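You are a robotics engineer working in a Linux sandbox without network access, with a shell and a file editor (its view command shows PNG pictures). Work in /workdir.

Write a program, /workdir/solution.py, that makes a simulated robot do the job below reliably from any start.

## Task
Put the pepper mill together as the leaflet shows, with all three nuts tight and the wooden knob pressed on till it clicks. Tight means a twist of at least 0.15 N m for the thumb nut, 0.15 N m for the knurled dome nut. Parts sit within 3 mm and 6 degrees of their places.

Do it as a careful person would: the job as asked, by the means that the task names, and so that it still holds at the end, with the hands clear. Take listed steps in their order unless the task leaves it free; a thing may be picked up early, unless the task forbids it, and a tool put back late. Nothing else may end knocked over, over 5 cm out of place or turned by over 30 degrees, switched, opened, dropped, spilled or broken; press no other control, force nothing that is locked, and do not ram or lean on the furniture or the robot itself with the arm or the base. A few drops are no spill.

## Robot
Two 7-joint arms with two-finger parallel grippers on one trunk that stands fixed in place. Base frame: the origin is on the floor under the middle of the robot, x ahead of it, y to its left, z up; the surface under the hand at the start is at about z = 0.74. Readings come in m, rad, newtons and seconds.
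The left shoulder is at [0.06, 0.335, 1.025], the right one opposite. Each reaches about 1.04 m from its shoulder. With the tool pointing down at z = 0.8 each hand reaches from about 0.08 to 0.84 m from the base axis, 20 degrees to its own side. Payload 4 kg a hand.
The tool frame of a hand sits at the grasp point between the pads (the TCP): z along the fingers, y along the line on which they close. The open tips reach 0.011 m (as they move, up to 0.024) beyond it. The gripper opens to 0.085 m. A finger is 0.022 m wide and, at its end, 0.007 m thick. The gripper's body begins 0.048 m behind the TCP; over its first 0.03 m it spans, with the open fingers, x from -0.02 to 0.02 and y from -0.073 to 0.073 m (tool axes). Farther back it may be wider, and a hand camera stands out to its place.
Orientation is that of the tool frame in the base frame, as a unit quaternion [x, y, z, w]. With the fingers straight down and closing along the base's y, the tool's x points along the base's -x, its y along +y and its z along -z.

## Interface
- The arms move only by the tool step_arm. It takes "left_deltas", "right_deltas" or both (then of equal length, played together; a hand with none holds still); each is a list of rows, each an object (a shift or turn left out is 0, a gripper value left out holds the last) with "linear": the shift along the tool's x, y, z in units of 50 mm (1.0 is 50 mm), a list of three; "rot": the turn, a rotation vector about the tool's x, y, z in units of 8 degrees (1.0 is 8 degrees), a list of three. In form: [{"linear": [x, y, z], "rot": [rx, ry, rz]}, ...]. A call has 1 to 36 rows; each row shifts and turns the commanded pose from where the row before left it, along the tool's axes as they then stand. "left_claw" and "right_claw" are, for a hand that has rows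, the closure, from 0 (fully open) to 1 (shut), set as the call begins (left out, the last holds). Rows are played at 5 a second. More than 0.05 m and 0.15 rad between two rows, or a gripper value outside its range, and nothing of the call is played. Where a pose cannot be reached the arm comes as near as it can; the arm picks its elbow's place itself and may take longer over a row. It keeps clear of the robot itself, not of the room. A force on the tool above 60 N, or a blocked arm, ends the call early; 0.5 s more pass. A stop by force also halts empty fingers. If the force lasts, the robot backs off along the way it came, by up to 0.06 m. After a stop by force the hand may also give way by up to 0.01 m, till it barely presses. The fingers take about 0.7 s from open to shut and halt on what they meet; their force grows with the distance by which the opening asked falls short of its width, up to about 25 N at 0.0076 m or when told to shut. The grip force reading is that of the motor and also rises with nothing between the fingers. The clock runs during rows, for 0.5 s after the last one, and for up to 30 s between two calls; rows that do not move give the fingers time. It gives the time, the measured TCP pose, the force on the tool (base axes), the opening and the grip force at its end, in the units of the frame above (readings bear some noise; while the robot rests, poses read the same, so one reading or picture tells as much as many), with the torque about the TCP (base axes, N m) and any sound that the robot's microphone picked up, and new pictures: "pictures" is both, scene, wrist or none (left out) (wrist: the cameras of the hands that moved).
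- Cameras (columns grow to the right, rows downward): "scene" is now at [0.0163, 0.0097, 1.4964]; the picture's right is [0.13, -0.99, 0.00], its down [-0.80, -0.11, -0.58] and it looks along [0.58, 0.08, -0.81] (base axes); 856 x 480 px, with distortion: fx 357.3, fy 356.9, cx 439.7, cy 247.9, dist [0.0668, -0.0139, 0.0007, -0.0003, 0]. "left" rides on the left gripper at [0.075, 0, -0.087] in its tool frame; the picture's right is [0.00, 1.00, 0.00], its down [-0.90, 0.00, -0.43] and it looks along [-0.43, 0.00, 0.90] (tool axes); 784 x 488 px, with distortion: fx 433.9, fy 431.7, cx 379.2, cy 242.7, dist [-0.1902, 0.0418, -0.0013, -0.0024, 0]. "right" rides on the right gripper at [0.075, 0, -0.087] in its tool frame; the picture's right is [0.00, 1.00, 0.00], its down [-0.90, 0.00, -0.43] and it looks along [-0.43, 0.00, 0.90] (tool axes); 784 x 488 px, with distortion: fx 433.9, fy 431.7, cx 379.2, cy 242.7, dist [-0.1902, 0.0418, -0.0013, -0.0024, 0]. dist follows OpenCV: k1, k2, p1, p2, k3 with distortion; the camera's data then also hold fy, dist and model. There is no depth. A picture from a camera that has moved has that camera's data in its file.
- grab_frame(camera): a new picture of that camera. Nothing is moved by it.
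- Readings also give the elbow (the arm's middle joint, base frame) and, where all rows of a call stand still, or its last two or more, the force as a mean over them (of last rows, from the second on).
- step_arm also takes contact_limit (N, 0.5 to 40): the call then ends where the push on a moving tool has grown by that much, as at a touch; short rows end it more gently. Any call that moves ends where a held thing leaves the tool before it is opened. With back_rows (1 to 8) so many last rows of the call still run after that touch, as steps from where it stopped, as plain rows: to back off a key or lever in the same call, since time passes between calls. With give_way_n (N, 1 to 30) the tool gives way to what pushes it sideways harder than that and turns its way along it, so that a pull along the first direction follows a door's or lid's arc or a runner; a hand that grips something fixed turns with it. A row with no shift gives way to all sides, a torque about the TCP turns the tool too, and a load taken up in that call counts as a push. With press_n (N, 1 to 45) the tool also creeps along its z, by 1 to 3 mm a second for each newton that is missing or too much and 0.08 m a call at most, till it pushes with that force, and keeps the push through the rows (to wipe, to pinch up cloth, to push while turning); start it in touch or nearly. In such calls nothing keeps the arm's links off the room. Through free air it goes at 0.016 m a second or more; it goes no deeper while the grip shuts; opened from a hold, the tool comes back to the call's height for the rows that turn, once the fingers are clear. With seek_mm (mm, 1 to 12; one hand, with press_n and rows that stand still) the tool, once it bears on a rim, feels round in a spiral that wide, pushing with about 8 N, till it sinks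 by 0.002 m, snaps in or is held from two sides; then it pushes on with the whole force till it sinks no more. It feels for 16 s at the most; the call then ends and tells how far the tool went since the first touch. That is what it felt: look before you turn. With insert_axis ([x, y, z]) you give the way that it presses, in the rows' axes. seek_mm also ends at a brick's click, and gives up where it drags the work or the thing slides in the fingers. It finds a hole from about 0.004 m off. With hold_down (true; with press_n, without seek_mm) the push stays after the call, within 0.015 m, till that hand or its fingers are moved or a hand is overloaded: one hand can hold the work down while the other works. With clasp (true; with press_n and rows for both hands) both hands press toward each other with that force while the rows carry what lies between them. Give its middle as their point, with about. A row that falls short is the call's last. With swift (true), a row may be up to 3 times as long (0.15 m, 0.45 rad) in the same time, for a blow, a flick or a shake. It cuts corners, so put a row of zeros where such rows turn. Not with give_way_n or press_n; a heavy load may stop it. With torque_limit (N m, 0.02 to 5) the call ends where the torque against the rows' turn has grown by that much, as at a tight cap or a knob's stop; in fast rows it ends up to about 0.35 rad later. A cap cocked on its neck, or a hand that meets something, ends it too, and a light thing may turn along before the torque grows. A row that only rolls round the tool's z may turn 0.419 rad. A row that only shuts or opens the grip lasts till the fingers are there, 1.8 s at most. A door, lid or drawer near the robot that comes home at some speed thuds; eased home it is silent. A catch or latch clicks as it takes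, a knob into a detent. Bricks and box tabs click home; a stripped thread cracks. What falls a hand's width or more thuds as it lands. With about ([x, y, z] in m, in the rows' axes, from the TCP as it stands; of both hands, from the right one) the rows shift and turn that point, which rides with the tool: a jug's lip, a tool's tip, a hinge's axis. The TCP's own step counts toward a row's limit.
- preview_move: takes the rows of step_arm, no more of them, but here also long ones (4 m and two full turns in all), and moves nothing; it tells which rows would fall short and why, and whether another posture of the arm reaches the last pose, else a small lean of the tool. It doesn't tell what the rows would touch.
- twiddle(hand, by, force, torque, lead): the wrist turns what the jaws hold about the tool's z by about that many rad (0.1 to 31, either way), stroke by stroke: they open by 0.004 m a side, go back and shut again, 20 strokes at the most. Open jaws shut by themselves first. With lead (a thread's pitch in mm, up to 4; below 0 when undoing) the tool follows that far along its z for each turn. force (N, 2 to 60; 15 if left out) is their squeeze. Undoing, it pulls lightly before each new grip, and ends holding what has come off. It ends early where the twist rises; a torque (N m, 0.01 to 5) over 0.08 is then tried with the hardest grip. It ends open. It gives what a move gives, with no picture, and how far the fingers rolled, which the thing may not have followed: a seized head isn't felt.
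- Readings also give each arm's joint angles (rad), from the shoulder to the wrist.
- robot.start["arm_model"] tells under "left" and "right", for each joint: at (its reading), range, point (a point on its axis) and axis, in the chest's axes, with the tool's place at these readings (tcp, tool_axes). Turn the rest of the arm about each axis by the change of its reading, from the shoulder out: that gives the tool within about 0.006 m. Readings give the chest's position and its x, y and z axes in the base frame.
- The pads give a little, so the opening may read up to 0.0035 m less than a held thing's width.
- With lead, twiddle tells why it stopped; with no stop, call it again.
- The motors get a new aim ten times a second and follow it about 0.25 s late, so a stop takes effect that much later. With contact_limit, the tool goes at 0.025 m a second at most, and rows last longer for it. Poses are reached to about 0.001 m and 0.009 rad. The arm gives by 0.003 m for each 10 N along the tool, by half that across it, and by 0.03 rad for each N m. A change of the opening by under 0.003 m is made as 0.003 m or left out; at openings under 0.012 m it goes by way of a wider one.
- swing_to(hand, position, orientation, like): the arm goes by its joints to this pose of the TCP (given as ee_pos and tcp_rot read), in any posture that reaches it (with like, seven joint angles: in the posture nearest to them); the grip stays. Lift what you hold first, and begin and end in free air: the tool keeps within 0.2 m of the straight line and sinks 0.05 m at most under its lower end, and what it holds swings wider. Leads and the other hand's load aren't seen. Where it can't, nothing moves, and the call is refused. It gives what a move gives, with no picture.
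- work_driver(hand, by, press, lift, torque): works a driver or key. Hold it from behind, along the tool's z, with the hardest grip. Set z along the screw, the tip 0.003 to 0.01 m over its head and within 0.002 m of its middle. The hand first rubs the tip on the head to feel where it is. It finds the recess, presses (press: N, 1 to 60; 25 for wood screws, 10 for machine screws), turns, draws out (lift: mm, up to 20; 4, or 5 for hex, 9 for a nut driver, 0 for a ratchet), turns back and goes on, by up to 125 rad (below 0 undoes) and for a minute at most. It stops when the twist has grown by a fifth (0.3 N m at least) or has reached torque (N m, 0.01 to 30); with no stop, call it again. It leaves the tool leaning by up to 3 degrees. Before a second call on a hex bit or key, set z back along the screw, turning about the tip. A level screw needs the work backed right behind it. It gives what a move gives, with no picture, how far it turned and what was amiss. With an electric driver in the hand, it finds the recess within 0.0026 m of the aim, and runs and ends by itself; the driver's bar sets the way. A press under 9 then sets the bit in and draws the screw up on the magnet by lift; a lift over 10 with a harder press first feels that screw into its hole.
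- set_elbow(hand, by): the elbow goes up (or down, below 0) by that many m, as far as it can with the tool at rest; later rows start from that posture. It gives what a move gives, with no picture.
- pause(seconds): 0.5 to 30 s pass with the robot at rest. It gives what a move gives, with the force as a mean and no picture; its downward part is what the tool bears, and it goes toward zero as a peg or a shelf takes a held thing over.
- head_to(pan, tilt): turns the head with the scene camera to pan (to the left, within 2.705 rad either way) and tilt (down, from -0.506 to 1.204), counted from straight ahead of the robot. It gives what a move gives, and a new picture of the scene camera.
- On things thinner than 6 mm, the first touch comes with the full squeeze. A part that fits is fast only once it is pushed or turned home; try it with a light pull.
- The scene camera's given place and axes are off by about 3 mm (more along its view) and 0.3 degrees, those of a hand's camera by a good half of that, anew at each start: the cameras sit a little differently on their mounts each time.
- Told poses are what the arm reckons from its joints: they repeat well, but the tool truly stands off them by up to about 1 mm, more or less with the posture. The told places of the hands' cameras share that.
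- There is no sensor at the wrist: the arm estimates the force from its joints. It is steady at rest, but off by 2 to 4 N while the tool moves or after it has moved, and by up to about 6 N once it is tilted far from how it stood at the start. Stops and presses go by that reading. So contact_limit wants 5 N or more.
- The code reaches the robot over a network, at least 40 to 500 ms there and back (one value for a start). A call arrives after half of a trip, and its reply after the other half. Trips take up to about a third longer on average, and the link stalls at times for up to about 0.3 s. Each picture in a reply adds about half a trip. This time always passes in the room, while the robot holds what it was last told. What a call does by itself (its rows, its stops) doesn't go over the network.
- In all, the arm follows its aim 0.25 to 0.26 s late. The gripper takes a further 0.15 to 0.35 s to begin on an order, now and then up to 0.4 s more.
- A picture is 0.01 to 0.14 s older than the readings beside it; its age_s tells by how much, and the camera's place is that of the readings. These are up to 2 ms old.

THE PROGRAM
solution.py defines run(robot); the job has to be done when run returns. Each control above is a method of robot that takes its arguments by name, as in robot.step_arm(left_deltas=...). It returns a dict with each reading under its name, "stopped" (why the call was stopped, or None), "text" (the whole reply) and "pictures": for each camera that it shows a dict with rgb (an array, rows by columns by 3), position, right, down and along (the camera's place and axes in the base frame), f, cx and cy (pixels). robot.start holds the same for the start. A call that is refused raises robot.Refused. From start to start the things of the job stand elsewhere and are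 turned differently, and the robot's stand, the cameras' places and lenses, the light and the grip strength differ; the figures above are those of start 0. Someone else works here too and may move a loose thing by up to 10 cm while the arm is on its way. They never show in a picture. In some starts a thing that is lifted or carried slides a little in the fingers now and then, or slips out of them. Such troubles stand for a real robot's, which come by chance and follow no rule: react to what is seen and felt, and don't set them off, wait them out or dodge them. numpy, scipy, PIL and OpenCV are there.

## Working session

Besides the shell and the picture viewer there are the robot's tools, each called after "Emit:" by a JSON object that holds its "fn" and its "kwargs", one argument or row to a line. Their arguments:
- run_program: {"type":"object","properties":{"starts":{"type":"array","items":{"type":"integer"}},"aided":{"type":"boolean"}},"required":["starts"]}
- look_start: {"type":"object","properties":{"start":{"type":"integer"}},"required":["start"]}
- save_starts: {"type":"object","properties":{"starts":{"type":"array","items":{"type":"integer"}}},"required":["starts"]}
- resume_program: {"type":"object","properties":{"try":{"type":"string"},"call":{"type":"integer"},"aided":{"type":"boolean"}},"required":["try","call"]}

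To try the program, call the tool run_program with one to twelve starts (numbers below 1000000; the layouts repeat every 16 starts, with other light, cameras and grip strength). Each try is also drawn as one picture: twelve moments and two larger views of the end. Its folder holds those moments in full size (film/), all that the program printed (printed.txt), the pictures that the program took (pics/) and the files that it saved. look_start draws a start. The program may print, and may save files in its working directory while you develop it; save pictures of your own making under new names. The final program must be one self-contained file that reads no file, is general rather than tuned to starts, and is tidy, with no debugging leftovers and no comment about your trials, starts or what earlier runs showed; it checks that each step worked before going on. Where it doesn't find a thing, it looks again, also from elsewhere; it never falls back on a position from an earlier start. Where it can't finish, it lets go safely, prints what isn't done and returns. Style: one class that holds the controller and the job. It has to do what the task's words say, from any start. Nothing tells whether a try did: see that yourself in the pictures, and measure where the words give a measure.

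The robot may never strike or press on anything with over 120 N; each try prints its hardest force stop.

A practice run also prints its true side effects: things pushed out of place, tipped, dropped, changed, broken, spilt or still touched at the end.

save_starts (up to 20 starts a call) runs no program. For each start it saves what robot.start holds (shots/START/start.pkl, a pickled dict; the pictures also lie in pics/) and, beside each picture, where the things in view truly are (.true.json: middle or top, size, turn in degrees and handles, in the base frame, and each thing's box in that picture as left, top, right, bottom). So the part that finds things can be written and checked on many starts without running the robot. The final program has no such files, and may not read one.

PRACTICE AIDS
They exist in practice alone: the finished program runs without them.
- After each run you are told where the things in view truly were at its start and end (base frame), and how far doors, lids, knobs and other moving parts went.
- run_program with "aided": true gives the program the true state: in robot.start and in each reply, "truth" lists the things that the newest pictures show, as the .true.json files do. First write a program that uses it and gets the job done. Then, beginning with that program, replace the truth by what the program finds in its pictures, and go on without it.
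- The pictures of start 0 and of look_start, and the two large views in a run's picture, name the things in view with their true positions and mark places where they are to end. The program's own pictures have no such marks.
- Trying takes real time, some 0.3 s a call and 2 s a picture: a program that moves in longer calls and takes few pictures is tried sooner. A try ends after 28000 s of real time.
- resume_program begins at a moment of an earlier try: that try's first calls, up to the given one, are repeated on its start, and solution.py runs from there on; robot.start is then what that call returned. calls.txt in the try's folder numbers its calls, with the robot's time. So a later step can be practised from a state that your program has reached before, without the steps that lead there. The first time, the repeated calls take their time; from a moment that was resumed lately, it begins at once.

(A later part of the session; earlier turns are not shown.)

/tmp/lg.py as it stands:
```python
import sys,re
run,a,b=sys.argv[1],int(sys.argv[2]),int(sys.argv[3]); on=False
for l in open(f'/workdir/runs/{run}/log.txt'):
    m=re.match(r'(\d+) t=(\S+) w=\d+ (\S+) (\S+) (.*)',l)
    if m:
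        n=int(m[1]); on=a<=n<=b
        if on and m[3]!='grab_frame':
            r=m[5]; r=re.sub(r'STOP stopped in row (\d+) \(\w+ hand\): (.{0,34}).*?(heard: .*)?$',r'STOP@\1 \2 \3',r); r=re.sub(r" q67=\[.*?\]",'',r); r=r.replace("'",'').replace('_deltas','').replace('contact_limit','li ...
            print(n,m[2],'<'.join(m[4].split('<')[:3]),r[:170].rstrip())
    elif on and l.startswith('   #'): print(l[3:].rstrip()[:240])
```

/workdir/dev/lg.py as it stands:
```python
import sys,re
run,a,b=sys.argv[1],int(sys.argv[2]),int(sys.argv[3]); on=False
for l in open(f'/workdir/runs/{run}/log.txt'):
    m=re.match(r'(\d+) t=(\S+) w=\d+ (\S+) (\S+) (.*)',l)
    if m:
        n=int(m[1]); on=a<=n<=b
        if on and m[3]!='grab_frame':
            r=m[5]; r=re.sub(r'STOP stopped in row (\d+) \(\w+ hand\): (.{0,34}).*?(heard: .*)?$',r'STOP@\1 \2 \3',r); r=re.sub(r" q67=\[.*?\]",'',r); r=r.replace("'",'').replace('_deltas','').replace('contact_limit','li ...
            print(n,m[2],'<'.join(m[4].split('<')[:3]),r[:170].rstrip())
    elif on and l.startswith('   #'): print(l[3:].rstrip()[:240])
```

```bash
cd /workdir && python3 dev/lg.py 017_start63 158 190 | cut -c1-200; echo; python3 dev/lg.py 017_start63 30 100 | grep "^#" | cut -c1-200
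```

```text
158 348.5 travel<park<study {right: 17} r:[350.9, -500.5, 1040.0] F[1.0, 2.4, 0.5] g85.1/0.0
159 352.3 travel<study<inspect {left: 11, left_claw: 0.0} l:[688.9, 311.6, 919.3] F[0.1, 0.5, 1.5] g85.1/0.1
161 360.1 travel<study<inspect {left: 31, left_claw: 0.0} l:[698.2, 257.8, 919.1] F[0.8, 2.0, 0.5] g85.1/0.0
# match shaft 0.82 [704.9 285.5 801. ] T1 y-87 | 0.52 [704.6 285.1 801. ] T0 y0 | 0.17 [689.  255.5 743.6] T87 y-169 |
# plan shaft left 0.05 [704.6 285.3 833.2] lean 1 yaw -87 grip [ 0.   0.  86.5] goal [581.6  68.  875.9] lean 0 yaw -93
163 370.0 travel<bring<take {left: 27, left_claw: 0.719} l:[703.5, 285.6, 886.0] F[0.0, 1.2, 2.2] g24.4/0.1
# sight shaft [-0.2 -0.1 -0. ] 0.44 0.66 0.39
165 373.2 steer<take<fetch {left: 8, lim: 8} l:[704.0, 285.5, 846.3] F[0.6, 0.3, 3.0] g24.4/0.1
166 374.6 steer<take<fetch {left: 3, lim: 8} l:[704.1, 285.3, 832.3] F[0.0, 0.6, 3.7] g24.4/0.1
# sight shaft [-1.1  0.   0.1] 0.49 0.64
168 376.8 set_fingers<take<fetch {left: 1, left_claw: 1.0} l:[704.2, 285.2, 832.0] F[0.4, 0.1, 2.9] g10.0/38.5
# gripped shaft 10.00 [-0.1  0.  85.5] [-0.   0.  86.5]
169 379.5 take<fetch<assemble {left: 5} l:[705.0, 284.8, 872.7] F[0.7, 1.0, 1.3] g5.6/36.3
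170 384.8 travel<bring<fit {left: 18} l:[582.3, 67.7, 970.9] F[0.6, 0.5, -0.2] g5.6/37.0
# watch right [240  30  62] 1.24 [0.5 0.5]
171 389.6 travel<watch<fit {right: 18, right_claw: 0.0} r:[630.9, -17.4, 934.7] F[1.5, 0.6, 1.1] g85.1/0.2
# gauge shaft case 0.76 d[ 0.1  0.2 -0.4] -0.1 | HELD 0.52 [ -1.6  -0.6 123.2] lean[-0.7 -0.1] y0.5 d[ 2.2  0.1 22.5]
174 395.5 steer<lower<pass_ledge {left: 11, lim: 6.0} l:[580.8, 65.8, 916.4] F[1.0, 0.9, 2.6] g5.6/36.6
# gauge shaft case 0.74 d[-0.3  0.1 -0.1] -0.0 | HELD 0.68 [-0.3  0.3 67. ] lean[0.5 0. ] y0.1 d[0.3 0.3 1.5]
177 399.3 steer<lower<pass_ledge {left: 1, lim: 6.0} l:[581.3, 65.3, 916.4] F[-0.1, 1.4, 1.9] g5.6/37.0
178 400.4 steer<lower<pass_ledge {left: 1, lim: 6.0} l:[581.3, 65.1, 914.9] F[0.1, 0.8, 2.5] g5.6/36.9
179 402.4 steer<lower<pass_ledge {left: 7, lim: 6.0} l:[581.6, 64.8, 914.8] F[0.1, -0.3, 2.2] g5.6/37.8 STOP@6 the force on the tool changed by a
# ledge shaft 64.00 try 0 [ 0.8  0.7 65.4] [0. 0.]
180 403.7 steer<lower<pass_ledge {left: 2, lim: 6.0} l:[581.6, 65.8, 920.2] F[1.0, 0.7, -0.9] g5.6/36.7
# gauge shaft case 0.74 d[-0.1 -0.1 -0.2] 0.1 | HELD 0.69 [-0.5 -0.1 70.9] lean[-0.   0.1] y0.0 d[ 0. -0.  0.]
183 407.4 steer<lower<pass_ledge {left: 1, lim: 6.0} l:[581.4, 65.9, 917.3] F[1.1, -0.6, 0.6] g5.6/36.6
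184 408.7 steer<lower<pass_ledge {left: 1, lim: 6.0} l:[581.7, 65.4, 915.9] F[1.9, 1.8, 0.5] g5.6/36.9
185 410.8 steer<lower<pass_ledge {left: 7, lim: 6.0} l:[582.1, 64.9, 914.7] F[1.7, 1.6, 1.2] g5.6/37.1 STOP@6 the force on the tool changed by a
# ledge shaft 64.00 try 1 [ 1.1  0.3 65.3] [0. 0.]
186 412.1 steer<lower<pass_ledge {left: 2, lim: 6.0} l:[581.6, 64.2, 919.7] F[0.9, -0.2, 0.5] g5.6/37.2
187 413.1 steer<lower<pass_ledge {left: 1, lim: 6.0} l:[581.4, 65.2, 917.9] F[1.2, 0.8, 0.6] g5.6/36.8
188 414.2 steer<lower<pass_ledge {left: 1, lim: 6.0} l:[581.1, 64.3, 915.8] F[2.1, 0.6, -0.6] g5.6/36.8
189 415.9 steer<lower<pass_ledge {left: 7, lim: 6.0} l:[582.0, 64.1, 914.6] F[0.9, 0.6, 2.0] g5.6/36.8 STOP@5 the force on the tool changed by a
# ledge shaft 64.00 try 2 [ 0.8  1.3 65.3] [0. 0.]
190 417.3 steer<lower<pass_ledge {left: 2, lim: 6.0} l:[581.5, 66.2, 920.2] F[1.0, 0.0, -0.5] g5.6/37.1

# sight drawer [ 0.  -0.2  0.4] 0.78 0.70
# gripped drawer 6.70 [24.7 -3.2 40. ] [24.  -3.2 41.2]
# watch right [330 -30  48] 2.22 [0.5 0.5]
# gauge drawer case 0.72 d[-0.9 -0.5 -0.1] -0.4 | HELD 0.46 [   7.9 -175.2   42.9] lean[0.4 0. ] y0.3 d[-6.1 -0.2 -2.4]
# gauge drawer case 0.75 d[-0.7  0.   0.2] 0.3 | HELD 0.41 [   6.5 -175.7   36.8] lean[-0.3  0.2] y0.0 d[0.2 0.  0.4]
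# gauge drawer case 0.72 d[ 0.1 -0.1  0.2] 0.1 | HELD 0.40 [   4.7 -173.1   34.1] lean[-0.2  1. ] y-0.3 d[0.6 0.2 0.4]
# gauge drawer case 0.74 d[0.1 0.2 0. ] 0.1 | HELD 0.49 [   4.  -173.2   29.5] lean[-0.1 -3.9] y0.1 d[1.5 0.5 0.6]
# gauge drawer case 0.73 d[-0. -0. -0.] -0.0 | HELD 0.51 [   1.4 -171.9   22.8] lean[-0.2  0. ] y0.4 d[0.1 0.3 1. ]
# gauge drawer case 0.75 d[-0.4  2.7  0.1] -0.1 | HELD 0.64 [  -0.  -169.8    5.8] lean[ 0.5 -8.4] y-0.2 d[4.  0.6 8.7]
# gauge drawer case 0.75 d[ 0.6 -0.  -0.1] 0.1 | HELD 0.63 [   0.1 -169.5    7.7] lean[-0.6 -0.9] y0.3 d[-0.6  0.4 -1.2]
# gauge drawer case 0.75 d[-0.   0.  -0.1] -0.0 | HELD 0.62 [   0.2 -169.6    7.7] lean[-0.8 -0.9] y0.3 d[-0.1  0.4  0.2]
# gauge drawer case 0.75 d[ 0.   0.  -0.1] -0.0 | HELD 0.61 [   0.3 -169.6    7.8] lean[-0.9 -0.9] y0.3 d[ 0.1  0.4 -0.1]
# gauge drawer case 0.74 d[-0.  0. -0.] 0.0 | HELD 0.61 [   0.3 -169.7    7.9] lean[-1.  -0.8] y0.3 d[-0.   0.4 -0.1]
# gauge drawer case 0.75 d[ 0.1  0.  -0.1] -0.0 | HELD 0.62 [   0.3 -169.7    8. ] lean[-1.1 -0.8] y0.4 d[-0.   0.4 -0. ]
# TROUBLE drawer the drawer did not go in
# CHECKPOINT trouble 85 cpu 138
# watch right [330 -20  72] 2.98 [0.3 0.3]
# gauge drawer case 0.80 d[-0.1 -0.9 -0.1] 0.1 | HELD 0.67 [  -0.9 -175.1   39.3] lean[ 0.5 -0.1] y-0.5 d[0.2 0.1 1.2]
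# gauge drawer case 0.79 d[ 0.2  0.7 -0.1] -0.0 | HELD 0.68 [  -0.1 -176.3   12.6] lean[-0.2 -0.3] y0.1 d[-0.   0.6 -0.4]
# gauge drawer case 0.77 d[-0.  -0.1 -0.1] -0.1 | HELD 0.63 [  -0.9 -159.7   10. ] lean[-0.1 -0.5] y-0.2 d[0.4 0.2 0.3]
```

```bash
cd /workdir && sed -n 95,200p src/b_parts.py; python3 dev/lg.py 017_start62 105 160 | cut -c1-200 | grep -v "travel<overview"
```

```text
# ---------------------------------------------------------------- the mill's parts

TABLE, BOARD, RIBS = 740.0, 748.0, 756.0
DECK, SHOULDER, POST_TOP, POST_X = 75.0, 115.0, 134.8, 50.0
CRANK_ARM = 78.0


def case_shape():
    """Its x points to the right of someone who faces the drawer's opening."""
    wall, pocket = 59.7, 20.55
    body = [block(-wall, -pocket, -wall, wall, 7, DECK), block(pocket, wall, -wall, wall, 7, DECK),
            block(-pocket, pocket, -wall, -pocket, 7, DECK), block(-pocket, pocket, pocket, wall, 7, DECK),
            frame(rectangle(-wall, wall, -wall, wall), 7.7, DECK, 3.0), box(-69.5, 69.5, -wall, 69.6, 0.9, 6.7, 3.0)]
    marks = [mark([(x, y, DECK) for x, y in rectangle(-pocket, pocket, -pocket, pocket)], Z),
             mark([(x, -wall, z) for x, z in rectangle(-52.5, 52.5, 7.7, 44.1)], -Y, 3.0),
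             mark([(x, -wall, z) for x, z in rectangle(-25.1, 25.1, 46.4, 62.2)], -Y)]
    post = lathe([(0, DECK), (5.3, DECK), (5.3, SHOULDER), (3, SHOULDER), (3, POST_TOP - 1), (2, POST_TOP),
                  (0, POST_TOP)])
    return joined(*body, *marks, tube(5.6, 9, 56, 64), *(posed(post, shift(side * POST_X)) for side in (-1, 1)))


def drawer_shape():
    """Its origin is under the middle of its front face, and y points into the case."""
    walls = [block(-49.7, -46, 6, 106.8, 0, 30.7), block(46, 49.7, 6, 106.8, 0, 30.7),
             block(-49.7, 49.7, 103.2, 106.8, 0, 30.7), block(-49.7, 49.7, 6, 106.8, 0, 3),
             box(-50.8, 50.8, 0, 6.3, 0, 34, 3.0), block(-6, 6, -18, -10, 11, 23)]
    rims = [frame(rectangle(-49.7, 49.7, 6.3, 106.8), 0.3, 30.7, 3.0),
            mark([(x, y, 30.7) for x, y in rectangle(-46, 46, 5, 103.2)], Z, 3.0),
            *(mark([(side * 49.7, y, 3.4) for y in (7, 106)], side * X, 6.0) for side in (-1, 1))]
    knob = lathe([(0, 0), (3.6, 0), (3.6, 7.5), (7.3, 11.5), (7.3, 17), (6.3, 18), (0, 18)])
    knob = posed(shape([knob.edges]), shift(z=17) @ turn(X * 90))
    return joined(*walls, *rims, knob)


def crank_shape():
    """Its origin is under the square hole."""
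    side = [(-11, 7.5), (-9.8, 9.8), (-7, 11), (9, 11), (80, 7.4), (84, 5.4), (86, 2)]
    return joined(frame([(x, -y) for x, y in side] + side[::-1], 0, 7.8), block(-10, 30, -10, 10, 0, 7.8),
                  block(30, 84, -7.2, 7.2, 0, 7.8), mouths(rectangle(-4, 4, -4, 4), 0, 7.8),
                  posed(rod(3, 7.8, 26), shift(CRANK_ARM)))


def dome_shape():
    lobes = [radius * heading(45 * k + offset)[:2] for k in range(8)
             for radius, offset in ((12.4, -3), (12.4, 3), (11.1, 22.5))]
    core = lathe([(3, 0), (10.9, 0), (10.9, 12), (3, 12)])
    cap = lathe([(0, 12), (10.3, 12), (9.2, 15.2), (6.8, 17.4), (3.6, 18.6), (0, 19)])
    mouth = mark([(x, y, 0) for x, y in circle(3.0)], -Z, 0.4)
    return joined(frame(lobes, 0, 12, 1.8), shape(skin=[core.skin], bands=[core.bands]), cap, mouth)


def shaft_shape():
    """Its long sides have few edge samples, since only its ends tell how high it stands."""
    stem = rod(4.95, 0, 89.4)
    sides = abs(stem.edges[:, 1, 2]) > 0.5
    edges = stem.edges[~sides | (stem.edges[:, 0, 2] % 4.5 < 1.5)]
    return joined(shape([edges], [stem.skin], [stem.bands]), box(-3.5, 3.5, -3.5, 3.5, 89.4, 97.3, 1.5),
                  lathe([(0, 97.3), (3, 97.3), (3, 107.7), (2, 108.7), (0, 108.7)]))


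def board_shape():
    corners = [turn(Z * quarter)[:2, :2] @ ((106, 106) + 14 * heading(a)[:2])
               for quarter in (0, 90, 180, 270) for a in (0, 30, 60, 90)]
    return joined(frame(corners, 0, 8, 6.0), block(-119, 119, -119, 119, 0, 8, 4.0))


def leaflet_shape():
    """A sheet that leans back; its origin is the middle of its foot, and y points behind it."""
    sheet = joined(frame(rectangle(-210, 210, 0, 297), -0.5, 0, 5.0), block(-210, 210, 0, 297, -0.5, 0, 4.0))
    return posed(sheet, turn(X * 60))


SHAPES = {
    "board": board_shape(),
    "leaflet": leaflet_shape(),
    "case": case_shape(),
    "drawer": drawer_shape(),
    "burr": joined(box(-19.8, 19.8, -19.8, 19.8, 0, 30), mouths(circle(15.9), 0, 30)),
    "shaft": shaft_shape(),
    "cone": lathe([(5.4, 0), (13.4, 0), (13.4, 3), (8.8, 20), (8.8, 42), (5.4, 42)]),
    "hopper": lathe([(29.1, 0), (31.5, 0), (31.5, 12.5), (42.4, 40), (40.3, 40), (29.1, 12.5)], 2.5),
    "bridge": joined(box(-63, 63, -11.95, 11.95, 0, 7.8), mouths(circle(8.1), 0, 7.8),
                     *(mouths(circle(3.5, side * POST_X), 0, 7.8) for side in (-1, 1))),
    "nut": lathe([(3.4, 0), (7.2, 0), (7.2, 4), (12.2, 4), (12.2, 13.7), (3.4, 13.7)]),
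    "bush": lathe([(5.45, 0), (7.5, 0), (7.5, 8.2), (11.5, 8.2), (11.5, 16.6), (5.45, 16.6)]),
    "collar": tube(5.45, 17, 0, 7.6),
    "crank": crank_shape(),
    "dome": dome_shape(),
    "knob": lathe([(3, 0), (9.2, 0), (9.2, 18), (12.6, 19.6), (14.6, 22.5), (15.1, 26), (14.6, 29.3), (12.2, 32.2),
                   (7, 33.7), (0, 34), (0, 18), (3, 18)]),
    "holder": tube(6.2, 14, 0, 30),
    "peg": rod(4.5, 0, 12),
    "rib": block(-4, 4, -45, 45, 0, 8),
}

# What is fixed on the board that holds the shaft, and on the one that bears the bridge.
HOLDER_PLACE, PEG_PLACE, RIB_PLACES = shift(90, 86, 8), shift(75, -22, 8), (shift(-34, 63, 8), shift(30, 63, 8))

# Colours as log ratios (red/green, green/blue, brightness) to the table top's, and their spreads.
PAINTS = {
    "wood": ((0.14, 0.0, -0.6), (0.09, 0.14, 0.35)),
    "copper": ((0.5, 0.38, -1.0), (0.16, 0.18, 0.5)),
    "brass": ((0.07, 0.58, -0.25), (0.11, 0.2, 0.55)),
    "black": ((-0.16, -0.26, -1.0), (0.08, 0.11, 0.35)),
    "iron": ((-0.14, -0.23, -0.55), (0.08, 0.11, 0.35)),
    "steel": ((-0.13, -0.22, -0.12), (0.07, 0.11, 0.33)),
105 213.0 steer<lower<pass_ledge {left: 1, lim: 6.0} l:[517.3, 111.7, 860.8] F[0.0, 0.4, -1.4] g40.0/26.6
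106 213.8 steer<lower<pass_ledge {left: 1, lim: 6.0} l:[517.4, 111.5, 858.1] F[0.4, -0.3, -1.2] g40.0/27.1
107 215.8 steer<lower<pass_ledge {left: 7, lim: 6.0} l:[518.5, 111.8, 851.3] F[-0.4, 1.0, -1.2] g40.0/26.1
# ledge outer burr 75.00 try 0 [ 0.6  0.6 70.1] [0. 0.]
108 217.0 steer<lower<fit {left: 3, lim: 6.0} l:[518.4, 111.8, 843.2] F[0.1, 0.3, -0.2] g40.0/26.4
109 219.0 steer<lower<fit {left: 6, lim: 6.0} l:[518.5, 111.9, 839.6] F[0.0, 0.1, 0.8] g40.0/26.7 STOP@6 the force on the tool changed by a
110 220.2 set_fingers<let_go<release {left: 1, left_claw: 0.367} l:[518.5, 111.8, 839.7] F[0.5, -0.2, 0.6] g53.6/0.1
111 221.7 let_go<release<fit {left: 5} l:[518.5, 111.6, 879.6] F[-0.6, -0.7, 0.4] g53.6/0.1
# gauge outer burr case 0.71 d[0.1 0.1 0.1] -0.0 | outer burr 0.77 [ 0.5  0.6 57.7] lean[-0.2 -0.6] y-0.2
# CHECKPOINT shaft 113 cpu 154
114 228.8 travel<park<study {right: 18} r:[347.2, -499.5, 1040.7] F[0.1, -0.9, 1.1] g85.2/0.1
115 232.3 travel<study<inspect {left: 11, left_claw: 0.0} l:[684.6, 338.3, 921.6] F[0.5, -0.6, 0.5] g85.2/0.0
117 237.7 travel<study<inspect {left: 22, left_claw: 0.0} l:[693.4, 284.1, 922.2] F[0.4, -1.4, 0.4] g85.2/0.1
# match shaft 0.57 [679.2 309.2 802.4] T0 y-90 | 0.38 [681.1 309.2 801.7] T0 y-0 | 0.16 [713.4 410.  746.4] T95 y95 |
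# plan shaft left 0.03 [679.1 309.3 834.6] lean 0 yaw -90 grip [ 0.   0.  86.5] goal [519.3 110.3 876.6] lean 0 yaw -83
119 246.0 travel<bring<take {left: 22, left_claw: 0.719} l:[679.3, 308.8, 889.1] F[0.0, 0.2, 1.2] g24.0/0.0
# sight shaft [ 0.5 -0.4 -0.1] 0.21 0.65 0.15
121 248.7 steer<take<fetch {left: 9, lim: 8} l:[678.8, 309.4, 848.6] F[-0.3, -0.7, 1.4] g24.0/0.0
122 249.9 steer<take<fetch {left: 3, lim: 8} l:[679.2, 309.3, 834.3] F[-0.3, 0.5, 1.3] g24.0/0.1
# sight shaft [0.5 0.1 0.1] 0.18 0.22
124 251.6 set_fingers<take<fetch {left: 1, left_claw: 1.0} l:[679.2, 309.4, 834.7] F[-0.2, 0.3, 1.7] g10.0/26.3
# gripped shaft 10.00 [ 0.2 -0.  86.3] [-0.   0.  86.5]
125 253.2 take<fetch<assemble {left: 5} l:[679.0, 308.6, 874.6] F[1.1, -0.7, 0.6] g5.3/25.4
# TROUBLE shaft the shaft slipped out of the fingers
# CHECKPOINT trouble 125 cpu 158
126 254.8 notice_loss<recover<persist {seconds: 1}
127 256.0 set_fingers<clear_hands<recover {left: 1, left_claw: 0.773} l:[679.0, 308.5, 874.7] F[1.2, -0.6, 0.8] g18.7/0.2
128 258.4 steer<clear_hands<recover {left: 9, lim: 15} l:[678.9, 310.0, 914.8] F[0.2, 0.9, 0.2] g18.7/0.0
129 261.9 travel<park<clear_hands {left: 14} l:[351.0, 499.7, 1041.8] F[-0.4, 0.6, -0.8] g18.7/0.0
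130 266.4 travel<study<inspect {left: 14, left_claw: 0.0} l:[694.2, 332.8, 913.2] F[-0.6, 0.0, -0.2] g85.2/0.0
132 271.1 travel<study<inspect {left: 19, left_claw: 0.0} l:[694.2, 282.3, 913.5] F[0.4, 0.5, 0.8] g85.2/0.1
# match shaft 0.51 [680.6 307.5 794.9] T1 y-90 | 0.41 [680.5 307.6 801.4] T0 y0 | 0.16 [714.1 348.2 747. ] T88 y85 |
# plan shaft left 0.03 [680.4 307.8 827.1] lean 1 yaw -90 grip [ 0.   0.  86.5] goal [519.3 110.3 876.6] lean 0 yaw -83
134 279.5 travel<bring<take {left: 23, left_claw: 0.719} l:[680.1, 307.6, 882.3] F[0.1, 0.7, 0.3] g23.6/0.1
# sight shaft [-0.   0.4  1.3] 0.40 0.46 0.38
136 282.2 steer<take<fetch {left: 8, lim: 8} l:[680.2, 307.5, 842.2] F[0.2, -1.0, 0.9] g23.6/0.0
137 283.4 steer<take<fetch {left: 3, lim: 8} l:[680.1, 307.3, 828.5] F[1.0, 0.1, 0.1] g23.6/0.0
# sight shaft [-0.  -0.2  0.9] 0.60 0.36
139 284.9 set_fingers<take<fetch {left: 1, left_claw: 1.0} l:[680.0, 307.2, 828.7] F[0.4, 0.1, 0.4] g10.0/26.7
# gripped shaft 10.00 [ 0.3  0.  85.7] [-0.   0.  86.5]
140 286.5 take<fetch<assemble {left: 5} l:[679.7, 307.4, 868.8] F[0.1, -0.6, 0.8] g10.0/26.6
141 290.6 travel<bring<fit {left: 17} l:[518.3, 111.4, 974.6] F[0.4, -0.2, 0.1] g10.0/26.7
# watch right [240 -20  62] 0.46 [0.5 0.5]
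142 295.0 travel<watch<fit {right: 18, right_claw: 0.0} r:[484.5, 16.5, 935.4] F[-0.4, -0.7, -0.3] g85.2/0.1
# gauge shaft case 0.73 d[ 0.1 -0.1  1.1] -0.0 | HELD 0.57 [ -4.7   0.3 153.9] lean[ 0.1 -0.1] y-0.2 d[ 3.3  1.1 -6.3]
145 301.7 steer<lower<pass_ledge {left: 17, lim: 6.0} l:[518.4, 107.6, 891.0] F[0.1, 0.1, 0.1] g10.0/26.7
# gauge shaft case 0.72 d[-0.2 -0.1  0.5] 0.0 | HELD 0.58 [-0.1 -0.1 70.7] lean[ 0.  -0.2] y-0.2 d[-0.1  1.2  0.5]
148 304.7 steer<lower<pass_ledge {left: 1, lim: 6.0} l:[518.9, 106.4, 889.3] F[0.6, -0.5, 0.0] g10.0/26.6
149 305.5 steer<lower<pass_ledge {left: 1, lim: 6.0} l:[518.1, 108.1, 885.8] F[-0.8, 0.6, -1.2] g10.0/26.9
150 307.3 steer<lower<pass_ledge {left: 6, lim: 6.0} l:[518.6, 107.4, 878.8] F[0.8, -0.3, 0.0] g10.0/27.3
# ledge shaft 64.00 try 0 [ 0.1  0.1 58.5] [0. 0.]
151 308.3 steer<lower<fit {left: 2, lim: 6.0} l:[518.9, 107.2, 874.2] F[0.4, 0.0, 0.0] g10.0/27.0
152 310.1 steer<lower<fit {left: 6, lim: 6.0} l:[518.6, 107.2, 870.7] F[-1.2, 0.1, 5.0] g10.0/27.0
153 311.7 set_fingers<let_go<release {left: 1, left_claw: 0.719} l:[518.6, 107.3, 870.7] F[-0.2, -0.5, 0.1] g24.0/0.0
154 313.1 let_go<release<fit {left: 4} l:[519.0, 106.9, 908.6] F[0.0, -0.9, 0.3] g24.0/0.0
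# gauge shaft case 0.72 d[-0.2  0.3  0.5] -0.0 | shaft 0.65 [ 0.3  0.1 50.6] lean[-0.  -0.4] y-0.1
# CHECKPOINT cone burr 156 cpu 167
157 319.4 travel<park<study {right: 18} r:[347.4, -499.6, 1040.8] F[0.3, -1.9, -2.4] g85.2/0.2
158 323.2 travel<study<inspect {left: 11, left_claw: 0.0} l:[406.8, 332.6, 849.1] F[0.5, -0.3, 0.5] g85.2/0.1
160 327.5 travel<study<inspect {left: 17, left_claw: 0.0} l:[424.0, 326.1, 849.1] F[0.4, 0.4, 0.3] g85.2/0.0
```

```bash
cd /workdir && python3 dev/lg.py 017_start58 328 418 | grep -v "travel<\(park\|study\)" | cut -c1-250
```

```text
328 988.1 steer<take<fetch {left: 9, lim: 8} l:[694.8, -9.3, 784.8] F[-1.7, -0.4, 2.0] g38.0/0.1
329 989.6 steer<take<fetch {left: 3, lim: 8} l:[698.6, -11.3, 772.3] F[-0.7, -0.6, 1.3] g38.3/0.2
# sight nut [-1.2  1.7 -0.4] 0.64 0.65
331 991.5 steer<take<fetch {left: 2, lim: 6.0} l:[697.2, -8.6, 772.1] F[-1.1, -0.7, 0.7] g38.3/0.1
332 993.1 set_fingers<take<fetch {left: 1, left_claw: 1.0} l:[697.2, -8.5, 772.8] F[-1.3, -0.3, 1.1] g24.4/37.5
# gripped nut 24.40 [16.5 -0.  22.2] [16.1  0.  21.7]
333 994.9 take<fetch<assemble {left: 5} l:[698.0, -8.9, 812.1] F[-1.3, 1.1, -0.8] g0.0/28.1 STOP@5 the held thing left the tool; the
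# TROUBLE right thumb nut the nut slipped out of the fingers
# CHECKPOINT trouble 333 cpu 257
334 996.8 notice_loss<recover<persist {seconds: 1}
335 999.4 steer<clear_hands<recover {left: 9, lim: 15} l:[689.5, -2.2, 850.9] F[-0.2, 0.7, -0.8] g0.0/27.8
# match nut 0.00 [696.6 -19.3 753.7] T86 y-26 | 0.71 [719.1 -14.3 742.5] T0 y0 | 0.18 [720.3  -8.8 745.6] T0 y-0 |
# rival 0.43
# plan nut right 2.04 [718.3 -15.7 767.6] lean 15 yaw 60 grip [-1.6  0.  27.6] goal [577.9  64.6 890.7] lean 15 yaw 90
341 1026.7 travel<bring<take {right: 8, right_claw: 0.551} r:[718.2, -15.2, 823.9] F[0.3, -1.6, -0.4] g38.3/0.1
# sight nut [ 0.1 -0.1 -0.6] 0.70 0.37 0.25
343 1030.0 steer<take<fetch {right: 9, lim: 8} r:[717.4, -15.5, 779.7] F[1.2, -0.3, 2.3] g38.3/0.1
344 1031.5 steer<take<fetch {right: 3, lim: 8} r:[718.6, -15.9, 767.7] F[1.9, 0.3, 1.0] g38.3/0.0
# sight nut [-0.9 -0.6  0.9] 0.35 0.28
346 1033.6 set_fingers<take<fetch {right: 1, right_claw: 1.0} r:[718.5, -15.8, 768.2] F[1.3, 0.3, 1.3] g24.4/38.2
# gripped nut 24.40 [ 6.7  0.  26.6] [ 5.6  0.  27. ]
347 1035.5 take<fetch<assemble {right: 5} r:[718.6, -15.8, 808.0] F[2.2, -0.1, 0.0] g24.4/37.5
348 1039.2 travel<bring<fit {right: 14} r:[578.4, 65.8, 942.4] F[-0.6, -1.7, -1.2] g24.4/37.6
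# watch left [240  30  72] 0.76 [0.5 0.5]
349 1044.2 travel<watch<fit {left: 14, left_claw: 0.0} l:[521.4, 165.3, 943.2] F[-2.4, -1.4, -0.6] g85.1/0.0
# gauge right thumb nut case 0.69 d[ 1.1  1.  -0.1] -0.5 | HELD 0.62 [ 48.2   0.5 170.5] lean[-0.9 -1.4] y-179.7 d[ 0.5 -0.9  4.8]
352 1049.2 steer<lower<pass_ledge {right: 6, lim: 6.0} r:[577.2, 64.0, 912.5] F[-0.2, -0.9, 1.9] g24.4/38.4
# gauge right thumb nut case 0.69 d[ 0.3 -0.3  0.1] 0.1 | HELD 0.62 [ 50.1   0.  141.2] lean[ 0.8 -0.5] y-179.9 d[ 0.6 -1.  -1. ]
355 1053.3 steer<lower<pass_ledge {right: 1, lim: 6.0} r:[577.8, 63.2, 910.8] F[0.0, 1.8, 1.5] g24.4/38.2
356 1054.3 steer<lower<pass_ledge {right: 1, lim: 6.0} r:[577.2, 64.5, 908.4] F[1.2, 1.0, -0.1] g24.4/38.3
357 1056.5 steer<lower<pass_ledge {right: 7, lim: 6.0} r:[577.6, 63.1, 901.3] F[2.1, 0.3, 0.3] g24.4/38.5
# ledge right thumb nut 134.80 try 0 [ 50.6   0.1 130. ] [50.  0.]
358 1057.5 steer<lower<fit {right: 1, lim: 6.0} r:[577.5, 63.3, 898.2] F[1.4, 0.7, -0.4] g24.4/37.8
359 1059.5 steer<lower<fit {right: 6, lim: 6.0} r:[578.0, 63.4, 891.6] F[1.4, -1.1, 1.0] g24.4/38.0
360 1061.0 set_fingers<let_go<release {right: 1, right_claw: 0.551} r:[577.9, 63.4, 891.6] F[1.5, -1.0, 1.3] g38.0/0.1
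361 1062.6 let_go<release<fit {right: 4} r:[577.5, 63.3, 931.6] F[0.7, -0.5, -1.1] g38.0/0.0
# gauge right thumb nut case 0.67 d[0.3 0.1 0. ] 0.1 | right thumb nut 0.75 [ 49.7  -0.1 118.8] lean[-0.3 -0.7] y0.2
365 1071.0 travel<bring<tighten {right: 7, right_claw: 0.551} r:[579.0, 66.2, 912.4] F[0.8, -0.4, 0.3] g38.0/0.1
# watch left [280  30  62] 0.63 [0.5 0.5]
366 1074.8 travel<watch<watch {left: 13, left_claw: 0.0} l:[510.7, 182.0, 981.0] F[-1.7, -1.5, 0.2] g85.1/0.0
# gauge right thumb nut case 0.70 d[ 0.  -0.1  0.5] 0.1 | right thumb nut 0.70 [ 50.2  -0.1 119.3] lean[-0.9 -0. ] y0.2
369 1079.2 steer<tighten<assemble {right: 4, lim: 8} r:[578.0, 64.2, 899.9] F[1.8, 1.6, 0.7] g38.0/0.1
370 1080.4 steer<tighten<assemble {right: 2, lim: 8} r:[578.2, 64.2, 891.7] F[0.8, -0.4, 1.1] g38.0/0.1
371 1081.7 steer<tighten<assemble {right: 2, lim: 8} r:[578.2, 65.1, 888.2] F[0.9, -1.0, 1.6] g38.0/0.0
# hold [528.8 168.8 839.3] lean 45 yaw -47 1.22
372 1085.5 travel<hold_case<tighten {left: 8, left_claw: 1.0} l:[515.2, 185.5, 885.0] F[-1.4, -2.0, 1.1] g0.0/28.9
373 1088.4 steer<hold_case<tighten {left: 10, lim: 8} l:[528.4, 168.0, 842.5] F[-1.1, -1.1, 0.2] g0.0/29.3
374 1091.2 hold_case<tighten<assemble {left: 10, press_n: 14, insert_axis: [0.7087436255030801, -0.001397061222508256, 0.7054647556956265], hold_down: True} l:[528.3, 168.2, 839.7] F[-5.7, 0.7, 14.4] g0.0/27.
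375 1152.0 screw_down<tighten<assemble {hand: right, by: 31, force: 15, torque: 0.25, lead: 1.0} r:[577.9, 65.9, 888.3] F[-0.1, -1.0, -2.4] g36.3/0.0  left_still pressing with: 14 fingers rolled: 13.265 stroke
376 1153.0 screw_down<tighten<assemble {right: 1} r:[577.4, 65.7, 890.9] F[2.7, 0.1, -1.8] g36.3/0.0  left_still pressing with: 14
377 1225.3 screw_down<tighten<assemble {hand: right, by: 31, force: 15, torque: 0.25, lead: 1.0} r:[577.8, 66.4, 892.8] F[0.4, -0.2, 0.2] g35.3/0.0  left_still pressing with: 14 fingers rolled: 15.708 strokes:
378 1296.4 screw_down<tighten<assemble {hand: right, by: 31, force: 15, torque: 0.25, lead: 1.0} r:[577.1, 66.1, 890.7] F[-1.2, -0.1, -1.2] g35.3/0.1  left_still pressing with: 14 fingers rolled: 15.708 stroke
379 1297.4 screw_down<tighten<assemble {right: 1} r:[577.1, 66.1, 890.8] F[-1.2, 0.0, -1.2] g35.3/0.0  left_still pressing with: 14
380 1369.7 screw_down<tighten<assemble {hand: right, by: 31, force: 15, torque: 0.25, lead: 1.0} r:[578.4, 66.6, 894.1] F[1.3, -0.2, 0.7] g35.3/0.0  left_still pressing with: 14 fingers rolled: 15.708 strokes:
381 1433.7 screw_down<tighten<assemble {hand: right, by: 31, force: 15, torque: 0.25, lead: 1.0} r:[577.1, 65.3, 897.9] F[1.7, 0.0, -0.6] g12.9/38.3 STOP the grip shut on nothing left_still pressing with: 14 f
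382 1493.0 screw_down<tighten<assemble {hand: right, by: 31, force: 15, torque: 0.25, lead: 1.0} r:[577.8, 65.4, 899.1] F[-0.3, 1.3, -1.5] g20.1/0.0  left_still pressing with: 14 fingers rolled: 12.566 strokes
383 1494.5 screw_down<tighten<assemble {hand: right, by: 31, force: 15, torque: 0.25, lead: 1.0} r:[577.8, 66.9, 904.6] F[1.3, -0.8, -0.8] g0.0/29.6 STOP the grip shut on nothing left_still pressing with: 14 f
384 1496.8 screw_down<tighten<assemble {hand: right, by: 31, force: 15, torque: 0.25, lead: 1.0} r:[577.8, 67.0, 904.7] F[1.3, -0.8, -0.9] g0.0/30.1 STOP the jaws are shut, and hold nothing left_still pressing
385 1498.6 set_fingers<let_go<tighten {right: 1, right_claw: 0.551} r:[577.5, 67.0, 904.9] F[1.1, -1.0, -0.6] g38.0/0.1  left_still pressing with: 14
386 1500.0 let_go<tighten<assemble {right: 3} r:[577.2, 66.9, 932.4] F[-0.8, -1.3, -0.9] g38.0/0.1  left_still pressing with: 14
387 1502.1 tighten<assemble<persist {left: 6} l:[509.4, 189.7, 886.1] F[-0.8, -2.3, -3.0] g0.0/29.7
# watch left [280  30  62] 0.63 [0.5 0.5]
388 1504.9 travel<watch<watch {left: 8, left_claw: 0.0} l:[511.8, 180.8, 982.6] F[-1.7, -1.7, -0.7] g85.1/0.1
# gauge right thumb nut case 0.68 d[ 0.2 -0.6  0.3] 0.0 | right thumb nut 0.71 [ 50.5  -0.1 119.5] lean[-0.5  0.1] y-0.0
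# TROUBLE right thumb nut the right thumb nut is not tight
# CHECKPOINT trouble 390 cpu 275
391 1509.2 notice_loss<recover<persist {seconds: 1}
392 1511.8 steer<clear_hands<recover {right: 9, lim: 15} r:[577.4, 67.2, 973.2] F[0.6, 0.1, -3.3] g38.0/0.0
394 1521.9 travel<bring<tighten {right: 20, right_claw: 0.551} r:[578.2, 64.2, 911.4] F[2.1, -1.1, 0.6] g38.0/0.1
# watch left [280  40  62] 1.23 [0.6 0.6]
395 1525.7 travel<watch<watch {left: 13, left_claw: 0.0} l:[491.5, 167.7, 982.3] F[-2.3, -0.8, -2.9] g85.1/0.0
# gauge right thumb nut case 0.68 d[-0.6  0.7  0.4] 0.1 | right thumb nut 0.73 [ 50.9  -0.2 119.2] lean[-0.9 -0. ] y-0.0
398 1529.7 steer<tighten<assemble {right: 4, lim: 8} r:[579.1, 64.1, 898.5] F[1.6, -0.8, 0.6] g38.0/0.0
399 1530.9 steer<tighten<assemble {right: 2, lim: 8} r:[578.4, 63.8, 893.5] F[-0.4, -0.4, -0.7] g38.0/0.0
400 1532.2 steer<tighten<assemble {right: 2, lim: 8} r:[579.0, 64.3, 886.6] F[0.0, -0.7, 2.3] g38.0/0.0
# hold [528.9 169.  839.3] lean 45 yaw -47 1.22
401 1535.7 travel<hold_case<tighten {left: 7, left_claw: 1.0} l:[515.6, 183.7, 886.3] F[-2.4, 0.3, -1.6] g0.0/29.8
402 1538.6 steer<hold_case<tighten {left: 10, lim: 8} l:[528.9, 169.3, 841.8] F[-2.3, -1.3, -1.1] g0.0/30.1
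403 1541.4 hold_case<tighten<assemble {left: 10, press_n: 14, insert_axis: [0.7079739130652746, -0.0009545212608850774, 0.7062379395842486], hold_down: True} l:[528.9, 169.8, 839.9] F[-6.8, 0.4, 14.2] g0.0/27
404 1602.2 screw_down<tighten<assemble {hand: right, by: 31, force: 15, torque: 0.25, lead: 1.0} r:[577.7, 67.0, 887.5] F[0.3, -0.5, 1.3] g35.3/0.1  left_still pressing with: 14 fingers rolled: 13.265 strokes:
405 1603.2 screw_down<tighten<assemble {right: 1} r:[577.4, 67.1, 891.3] F[-0.6, 0.4, -0.7] g35.3/0.0  left_still pressing with: 14
406 1675.2 screw_down<tighten<assemble {hand: right, by: 31, force: 15, torque: 0.25, lead: 1.0} r:[577.9, 65.7, 892.5] F[0.9, -0.2, 0.2] g35.3/0.0  left_still pressing with: 14 fingers rolled: 15.708 strokes:
407 1746.7 screw_down<tighten<assemble {hand: right, by: 31, force: 15, torque: 0.25, lead: 1.0} r:[577.5, 66.1, 894.7] F[0.5, -1.6, 1.0] g35.3/0.0  left_still pressing with: 14 fingers rolled: 15.708 strokes:
408 1763.6 screw_down<tighten<assemble {hand: right, by: 31, force: 15, torque: 0.25, lead: 1.0} r:[577.9, 66.3, 897.8] F[1.4, -1.0, 1.2] g12.9/38.3 STOP the grip shut on nothing left_still pressing with: 14 f
409 1824.8 screw_down<tighten<assemble {hand: right, by: 31, force: 15, torque: 0.25, lead: 1.0} r:[577.7, 65.6, 898.3] F[1.4, 0.8, -0.2] g20.1/0.1  left_still pressing with: 14 fingers rolled: 15.708 strokes:
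410 1880.7 screw_down<tighten<assemble {hand: right, by: 31, force: 15, torque: 0.25, lead: 1.0} r:[577.1, 68.5, 902.4] F[0.7, -0.1, -0.9] g0.0/30.3 STOP the grip shut on nothing left_still pressing with: 14 f
411 1883.0 screw_down<tighten<assemble {hand: right, by: 31, force: 15, torque: 0.25, lead: 1.0} r:[577.1, 68.5, 902.3] F[0.7, -0.1, -0.9] g0.0/30.6 STOP the jaws are shut, and hold nothing left_still pressing
412 1884.6 set_fingers<let_go<tighten {right: 1, right_claw: 0.551} r:[576.9, 68.5, 902.6] F[0.8, -0.3, -0.7] g38.0/0.1  left_still pressing with: 14
413 1886.1 let_go<tighten<assemble {right: 3} r:[577.1, 68.4, 930.0] F[0.9, -0.7, 0.2] g38.0/0.0  left_still pressing with: 14
414 1888.1 tighten<assemble<persist {left: 6} l:[510.3, 189.4, 887.9] F[-2.5, -2.5, -3.3] g0.0/30.7
# watch left [280  40  62] 1.12 [0.6 0.6]
415 1890.7 travel<watch<watch {left: 7, left_claw: 0.0} l:[492.5, 168.2, 981.1] F[-1.0, -0.4, -0.5] g85.1/0.0
# gauge right thumb nut case 0.71 d[-0.1  1.3  0.3] 0.2 | right thumb nut 0.67 [ 50.3   0.2 119. ] lean[ 0.1 -0.4] y0.0
# TROUBLE right thumb nut the right thumb nut is not tight
# CHECKPOINT trouble 417 cpu 280
418 1895.2 notice_loss<recover<persist {seconds: 1}
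```

```bash
cd /workdir && cat dev/pt.py dev/mt.py; sed -n 200,230p src/b_parts.py; ls runs/017_start58 | grep -E "v33|v34|ck_3"
```

```text
"""pt.py run kind a b : crops of a part at its true place in views a..b, with support and tones"""
from lib import *
import os
def crops(run,kind,a,b,most=6,size=220):
    r=Rec(run); ims=[]
    for f in r.files:
        n=int(f[-8:-5])
        if not a<=n<=b or f[-5]=='s': continue
        v=r.view(f)
        for t in v.truth or []:
            if NAMES.get(t['name'])!=kind: continue
            T=tpose(t); s=SHAPES[kind]; p=facing(v,s,T)
            if len(p)<15: continue
            tones=sample(v.tone,project(v,p)[None]/2)[0]
            print(run,n,v.hand[0],f'dist {norm(v.T[:3,3]-T[:3,3]):.0f} sup {support([v],s,T):.2f} paint {paint([v],kind,s,T):.2f} tone',np.median(tones,0),'tint',r.tint[v.hand],'table',np.median(table_tones(v),0)[:3])
            q=project(v,carry(T,s.middle)); k=(30+np.ptp(s.skin[:,0],axis=0).max()*.7)*v.focal[0]/norm(v.T[:3,3]-T[:3,3])
            ims.append(label(overlay(v,[(s,T)],size,box=(*(q-k),*(q+k)),dots=False,gamma=1),f'{run[9:]}/{n}'))
        if len(ims)>=most: break
    return ims
if __name__=='__main__':
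    ims=[]
    for spec in sys.argv[1:]:
        run,kind,a,b=spec.split(','); ims+=crops(run,kind,int(a),int(b),int(os.environ.get('MOST',4)))
    tile(ims,int(os.environ.get('COLS',4)))
"""mt.py run,kind,n1,n2[,tilt]...: match on recorded close views, starting near the true place"""
from lib import *
for spec in sys.argv[1:]:
    run,kind,a,b,*rest=spec.split(','); r=Rec(run); cks=sorted(glob.glob(r.d+'/ck_*.pkl')); vars(r).update(pickle.load(open([c for c in cks[1:] if int(c[-7:-4])<=int(a)][-1],'rb')))
    views=[r.view(int(n)) for n in (a,b)]
    for v in views: v.screens+=r.screens()
    ts=[t for v in views for t in v.truth if NAMES.get(t['name'])==kind]; t=min(ts,key=lambda t:norm(project(views[0],np.array(t['centre'])*1000)-views[0].centre)); c=np.array(t['centre'])*1000
    T=pose(c+(3,-2,0))@turn(Y*float(rest[0] if rest else 0))@pose(-SHAPES[kind].middle)
    r.loose=[p for p in r.loose if p.kind!=kind]; r.where=lambda k,T:f"e{norm(carry(T,SHAPES[k].middle)-c):.0f} T{angle(T[:3,2],Z):.0f} b{bearing(T[:3,2]):.0f}"; r.say=lambda *a:print(spec,'true tilt',t['tilt'],*a)
    P=r.match(views,SimpleNamespace(kind=kind,T=T)); print('   ->',None if P is None else r.where(kind,P))
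    "steel": ((-0.13, -0.22, -0.12), (0.07, 0.11, 0.33)),
    "white": ((-0.16, -0.25, 0.32), (0.05, 0.07, 0.35)),
    "mirrored table": ((-0.02, -0.04, -0.72), (0.05, 0.08, 0.3)),
}
PAINT_OF = {"board": "white", "leaflet": "white", "case": "wood", "drawer": "wood", "knob": "wood",
            "hopper": "copper", "nut": "brass", "bush": "brass", "bridge": "black", "crank": "black",
            "burr": "iron", "cone": "iron", "shaft": "steel", "collar": "steel", "dome": "steel"}

# The turn about its z after which a part that is not round looks the same.
PERIOD = {"board": 90, "leaflet": 360, "case": 360, "drawer": 360, "crank": 360, "bridge": 180, "burr": 90}

# The tilts at which things may come to rest.
TILTS = {"board": (0,), "leaflet": (0,), "case": (0,), "drawer": (0,), "bridge": (0,), "crank": (0,),
         "burr": (0, 90), "shaft": (0, 90), "collar": (0, 20), "hopper": (0, 15, 75, 180)}
ANY_TILT = (0, 22, 45, 70, 93, 180)

# The things that face the robot: their least yaw, and the span from there.
YAWS = {"case": (-150, 120), "leaflet": (-110, 40)}
FLOORS = {"board": (TABLE,), "leaflet": (TABLE,), "case": (TABLE,),
          "bridge": (TABLE, BOARD, RIBS), "crank": (TABLE, BOARD, RIBS)}


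ck_319.pkl
ck_333.pkl
ck_390.pkl
v330l.pkl
v338r.pkl
v340r.pkl
v342r.pkl
v345r.pkl
```

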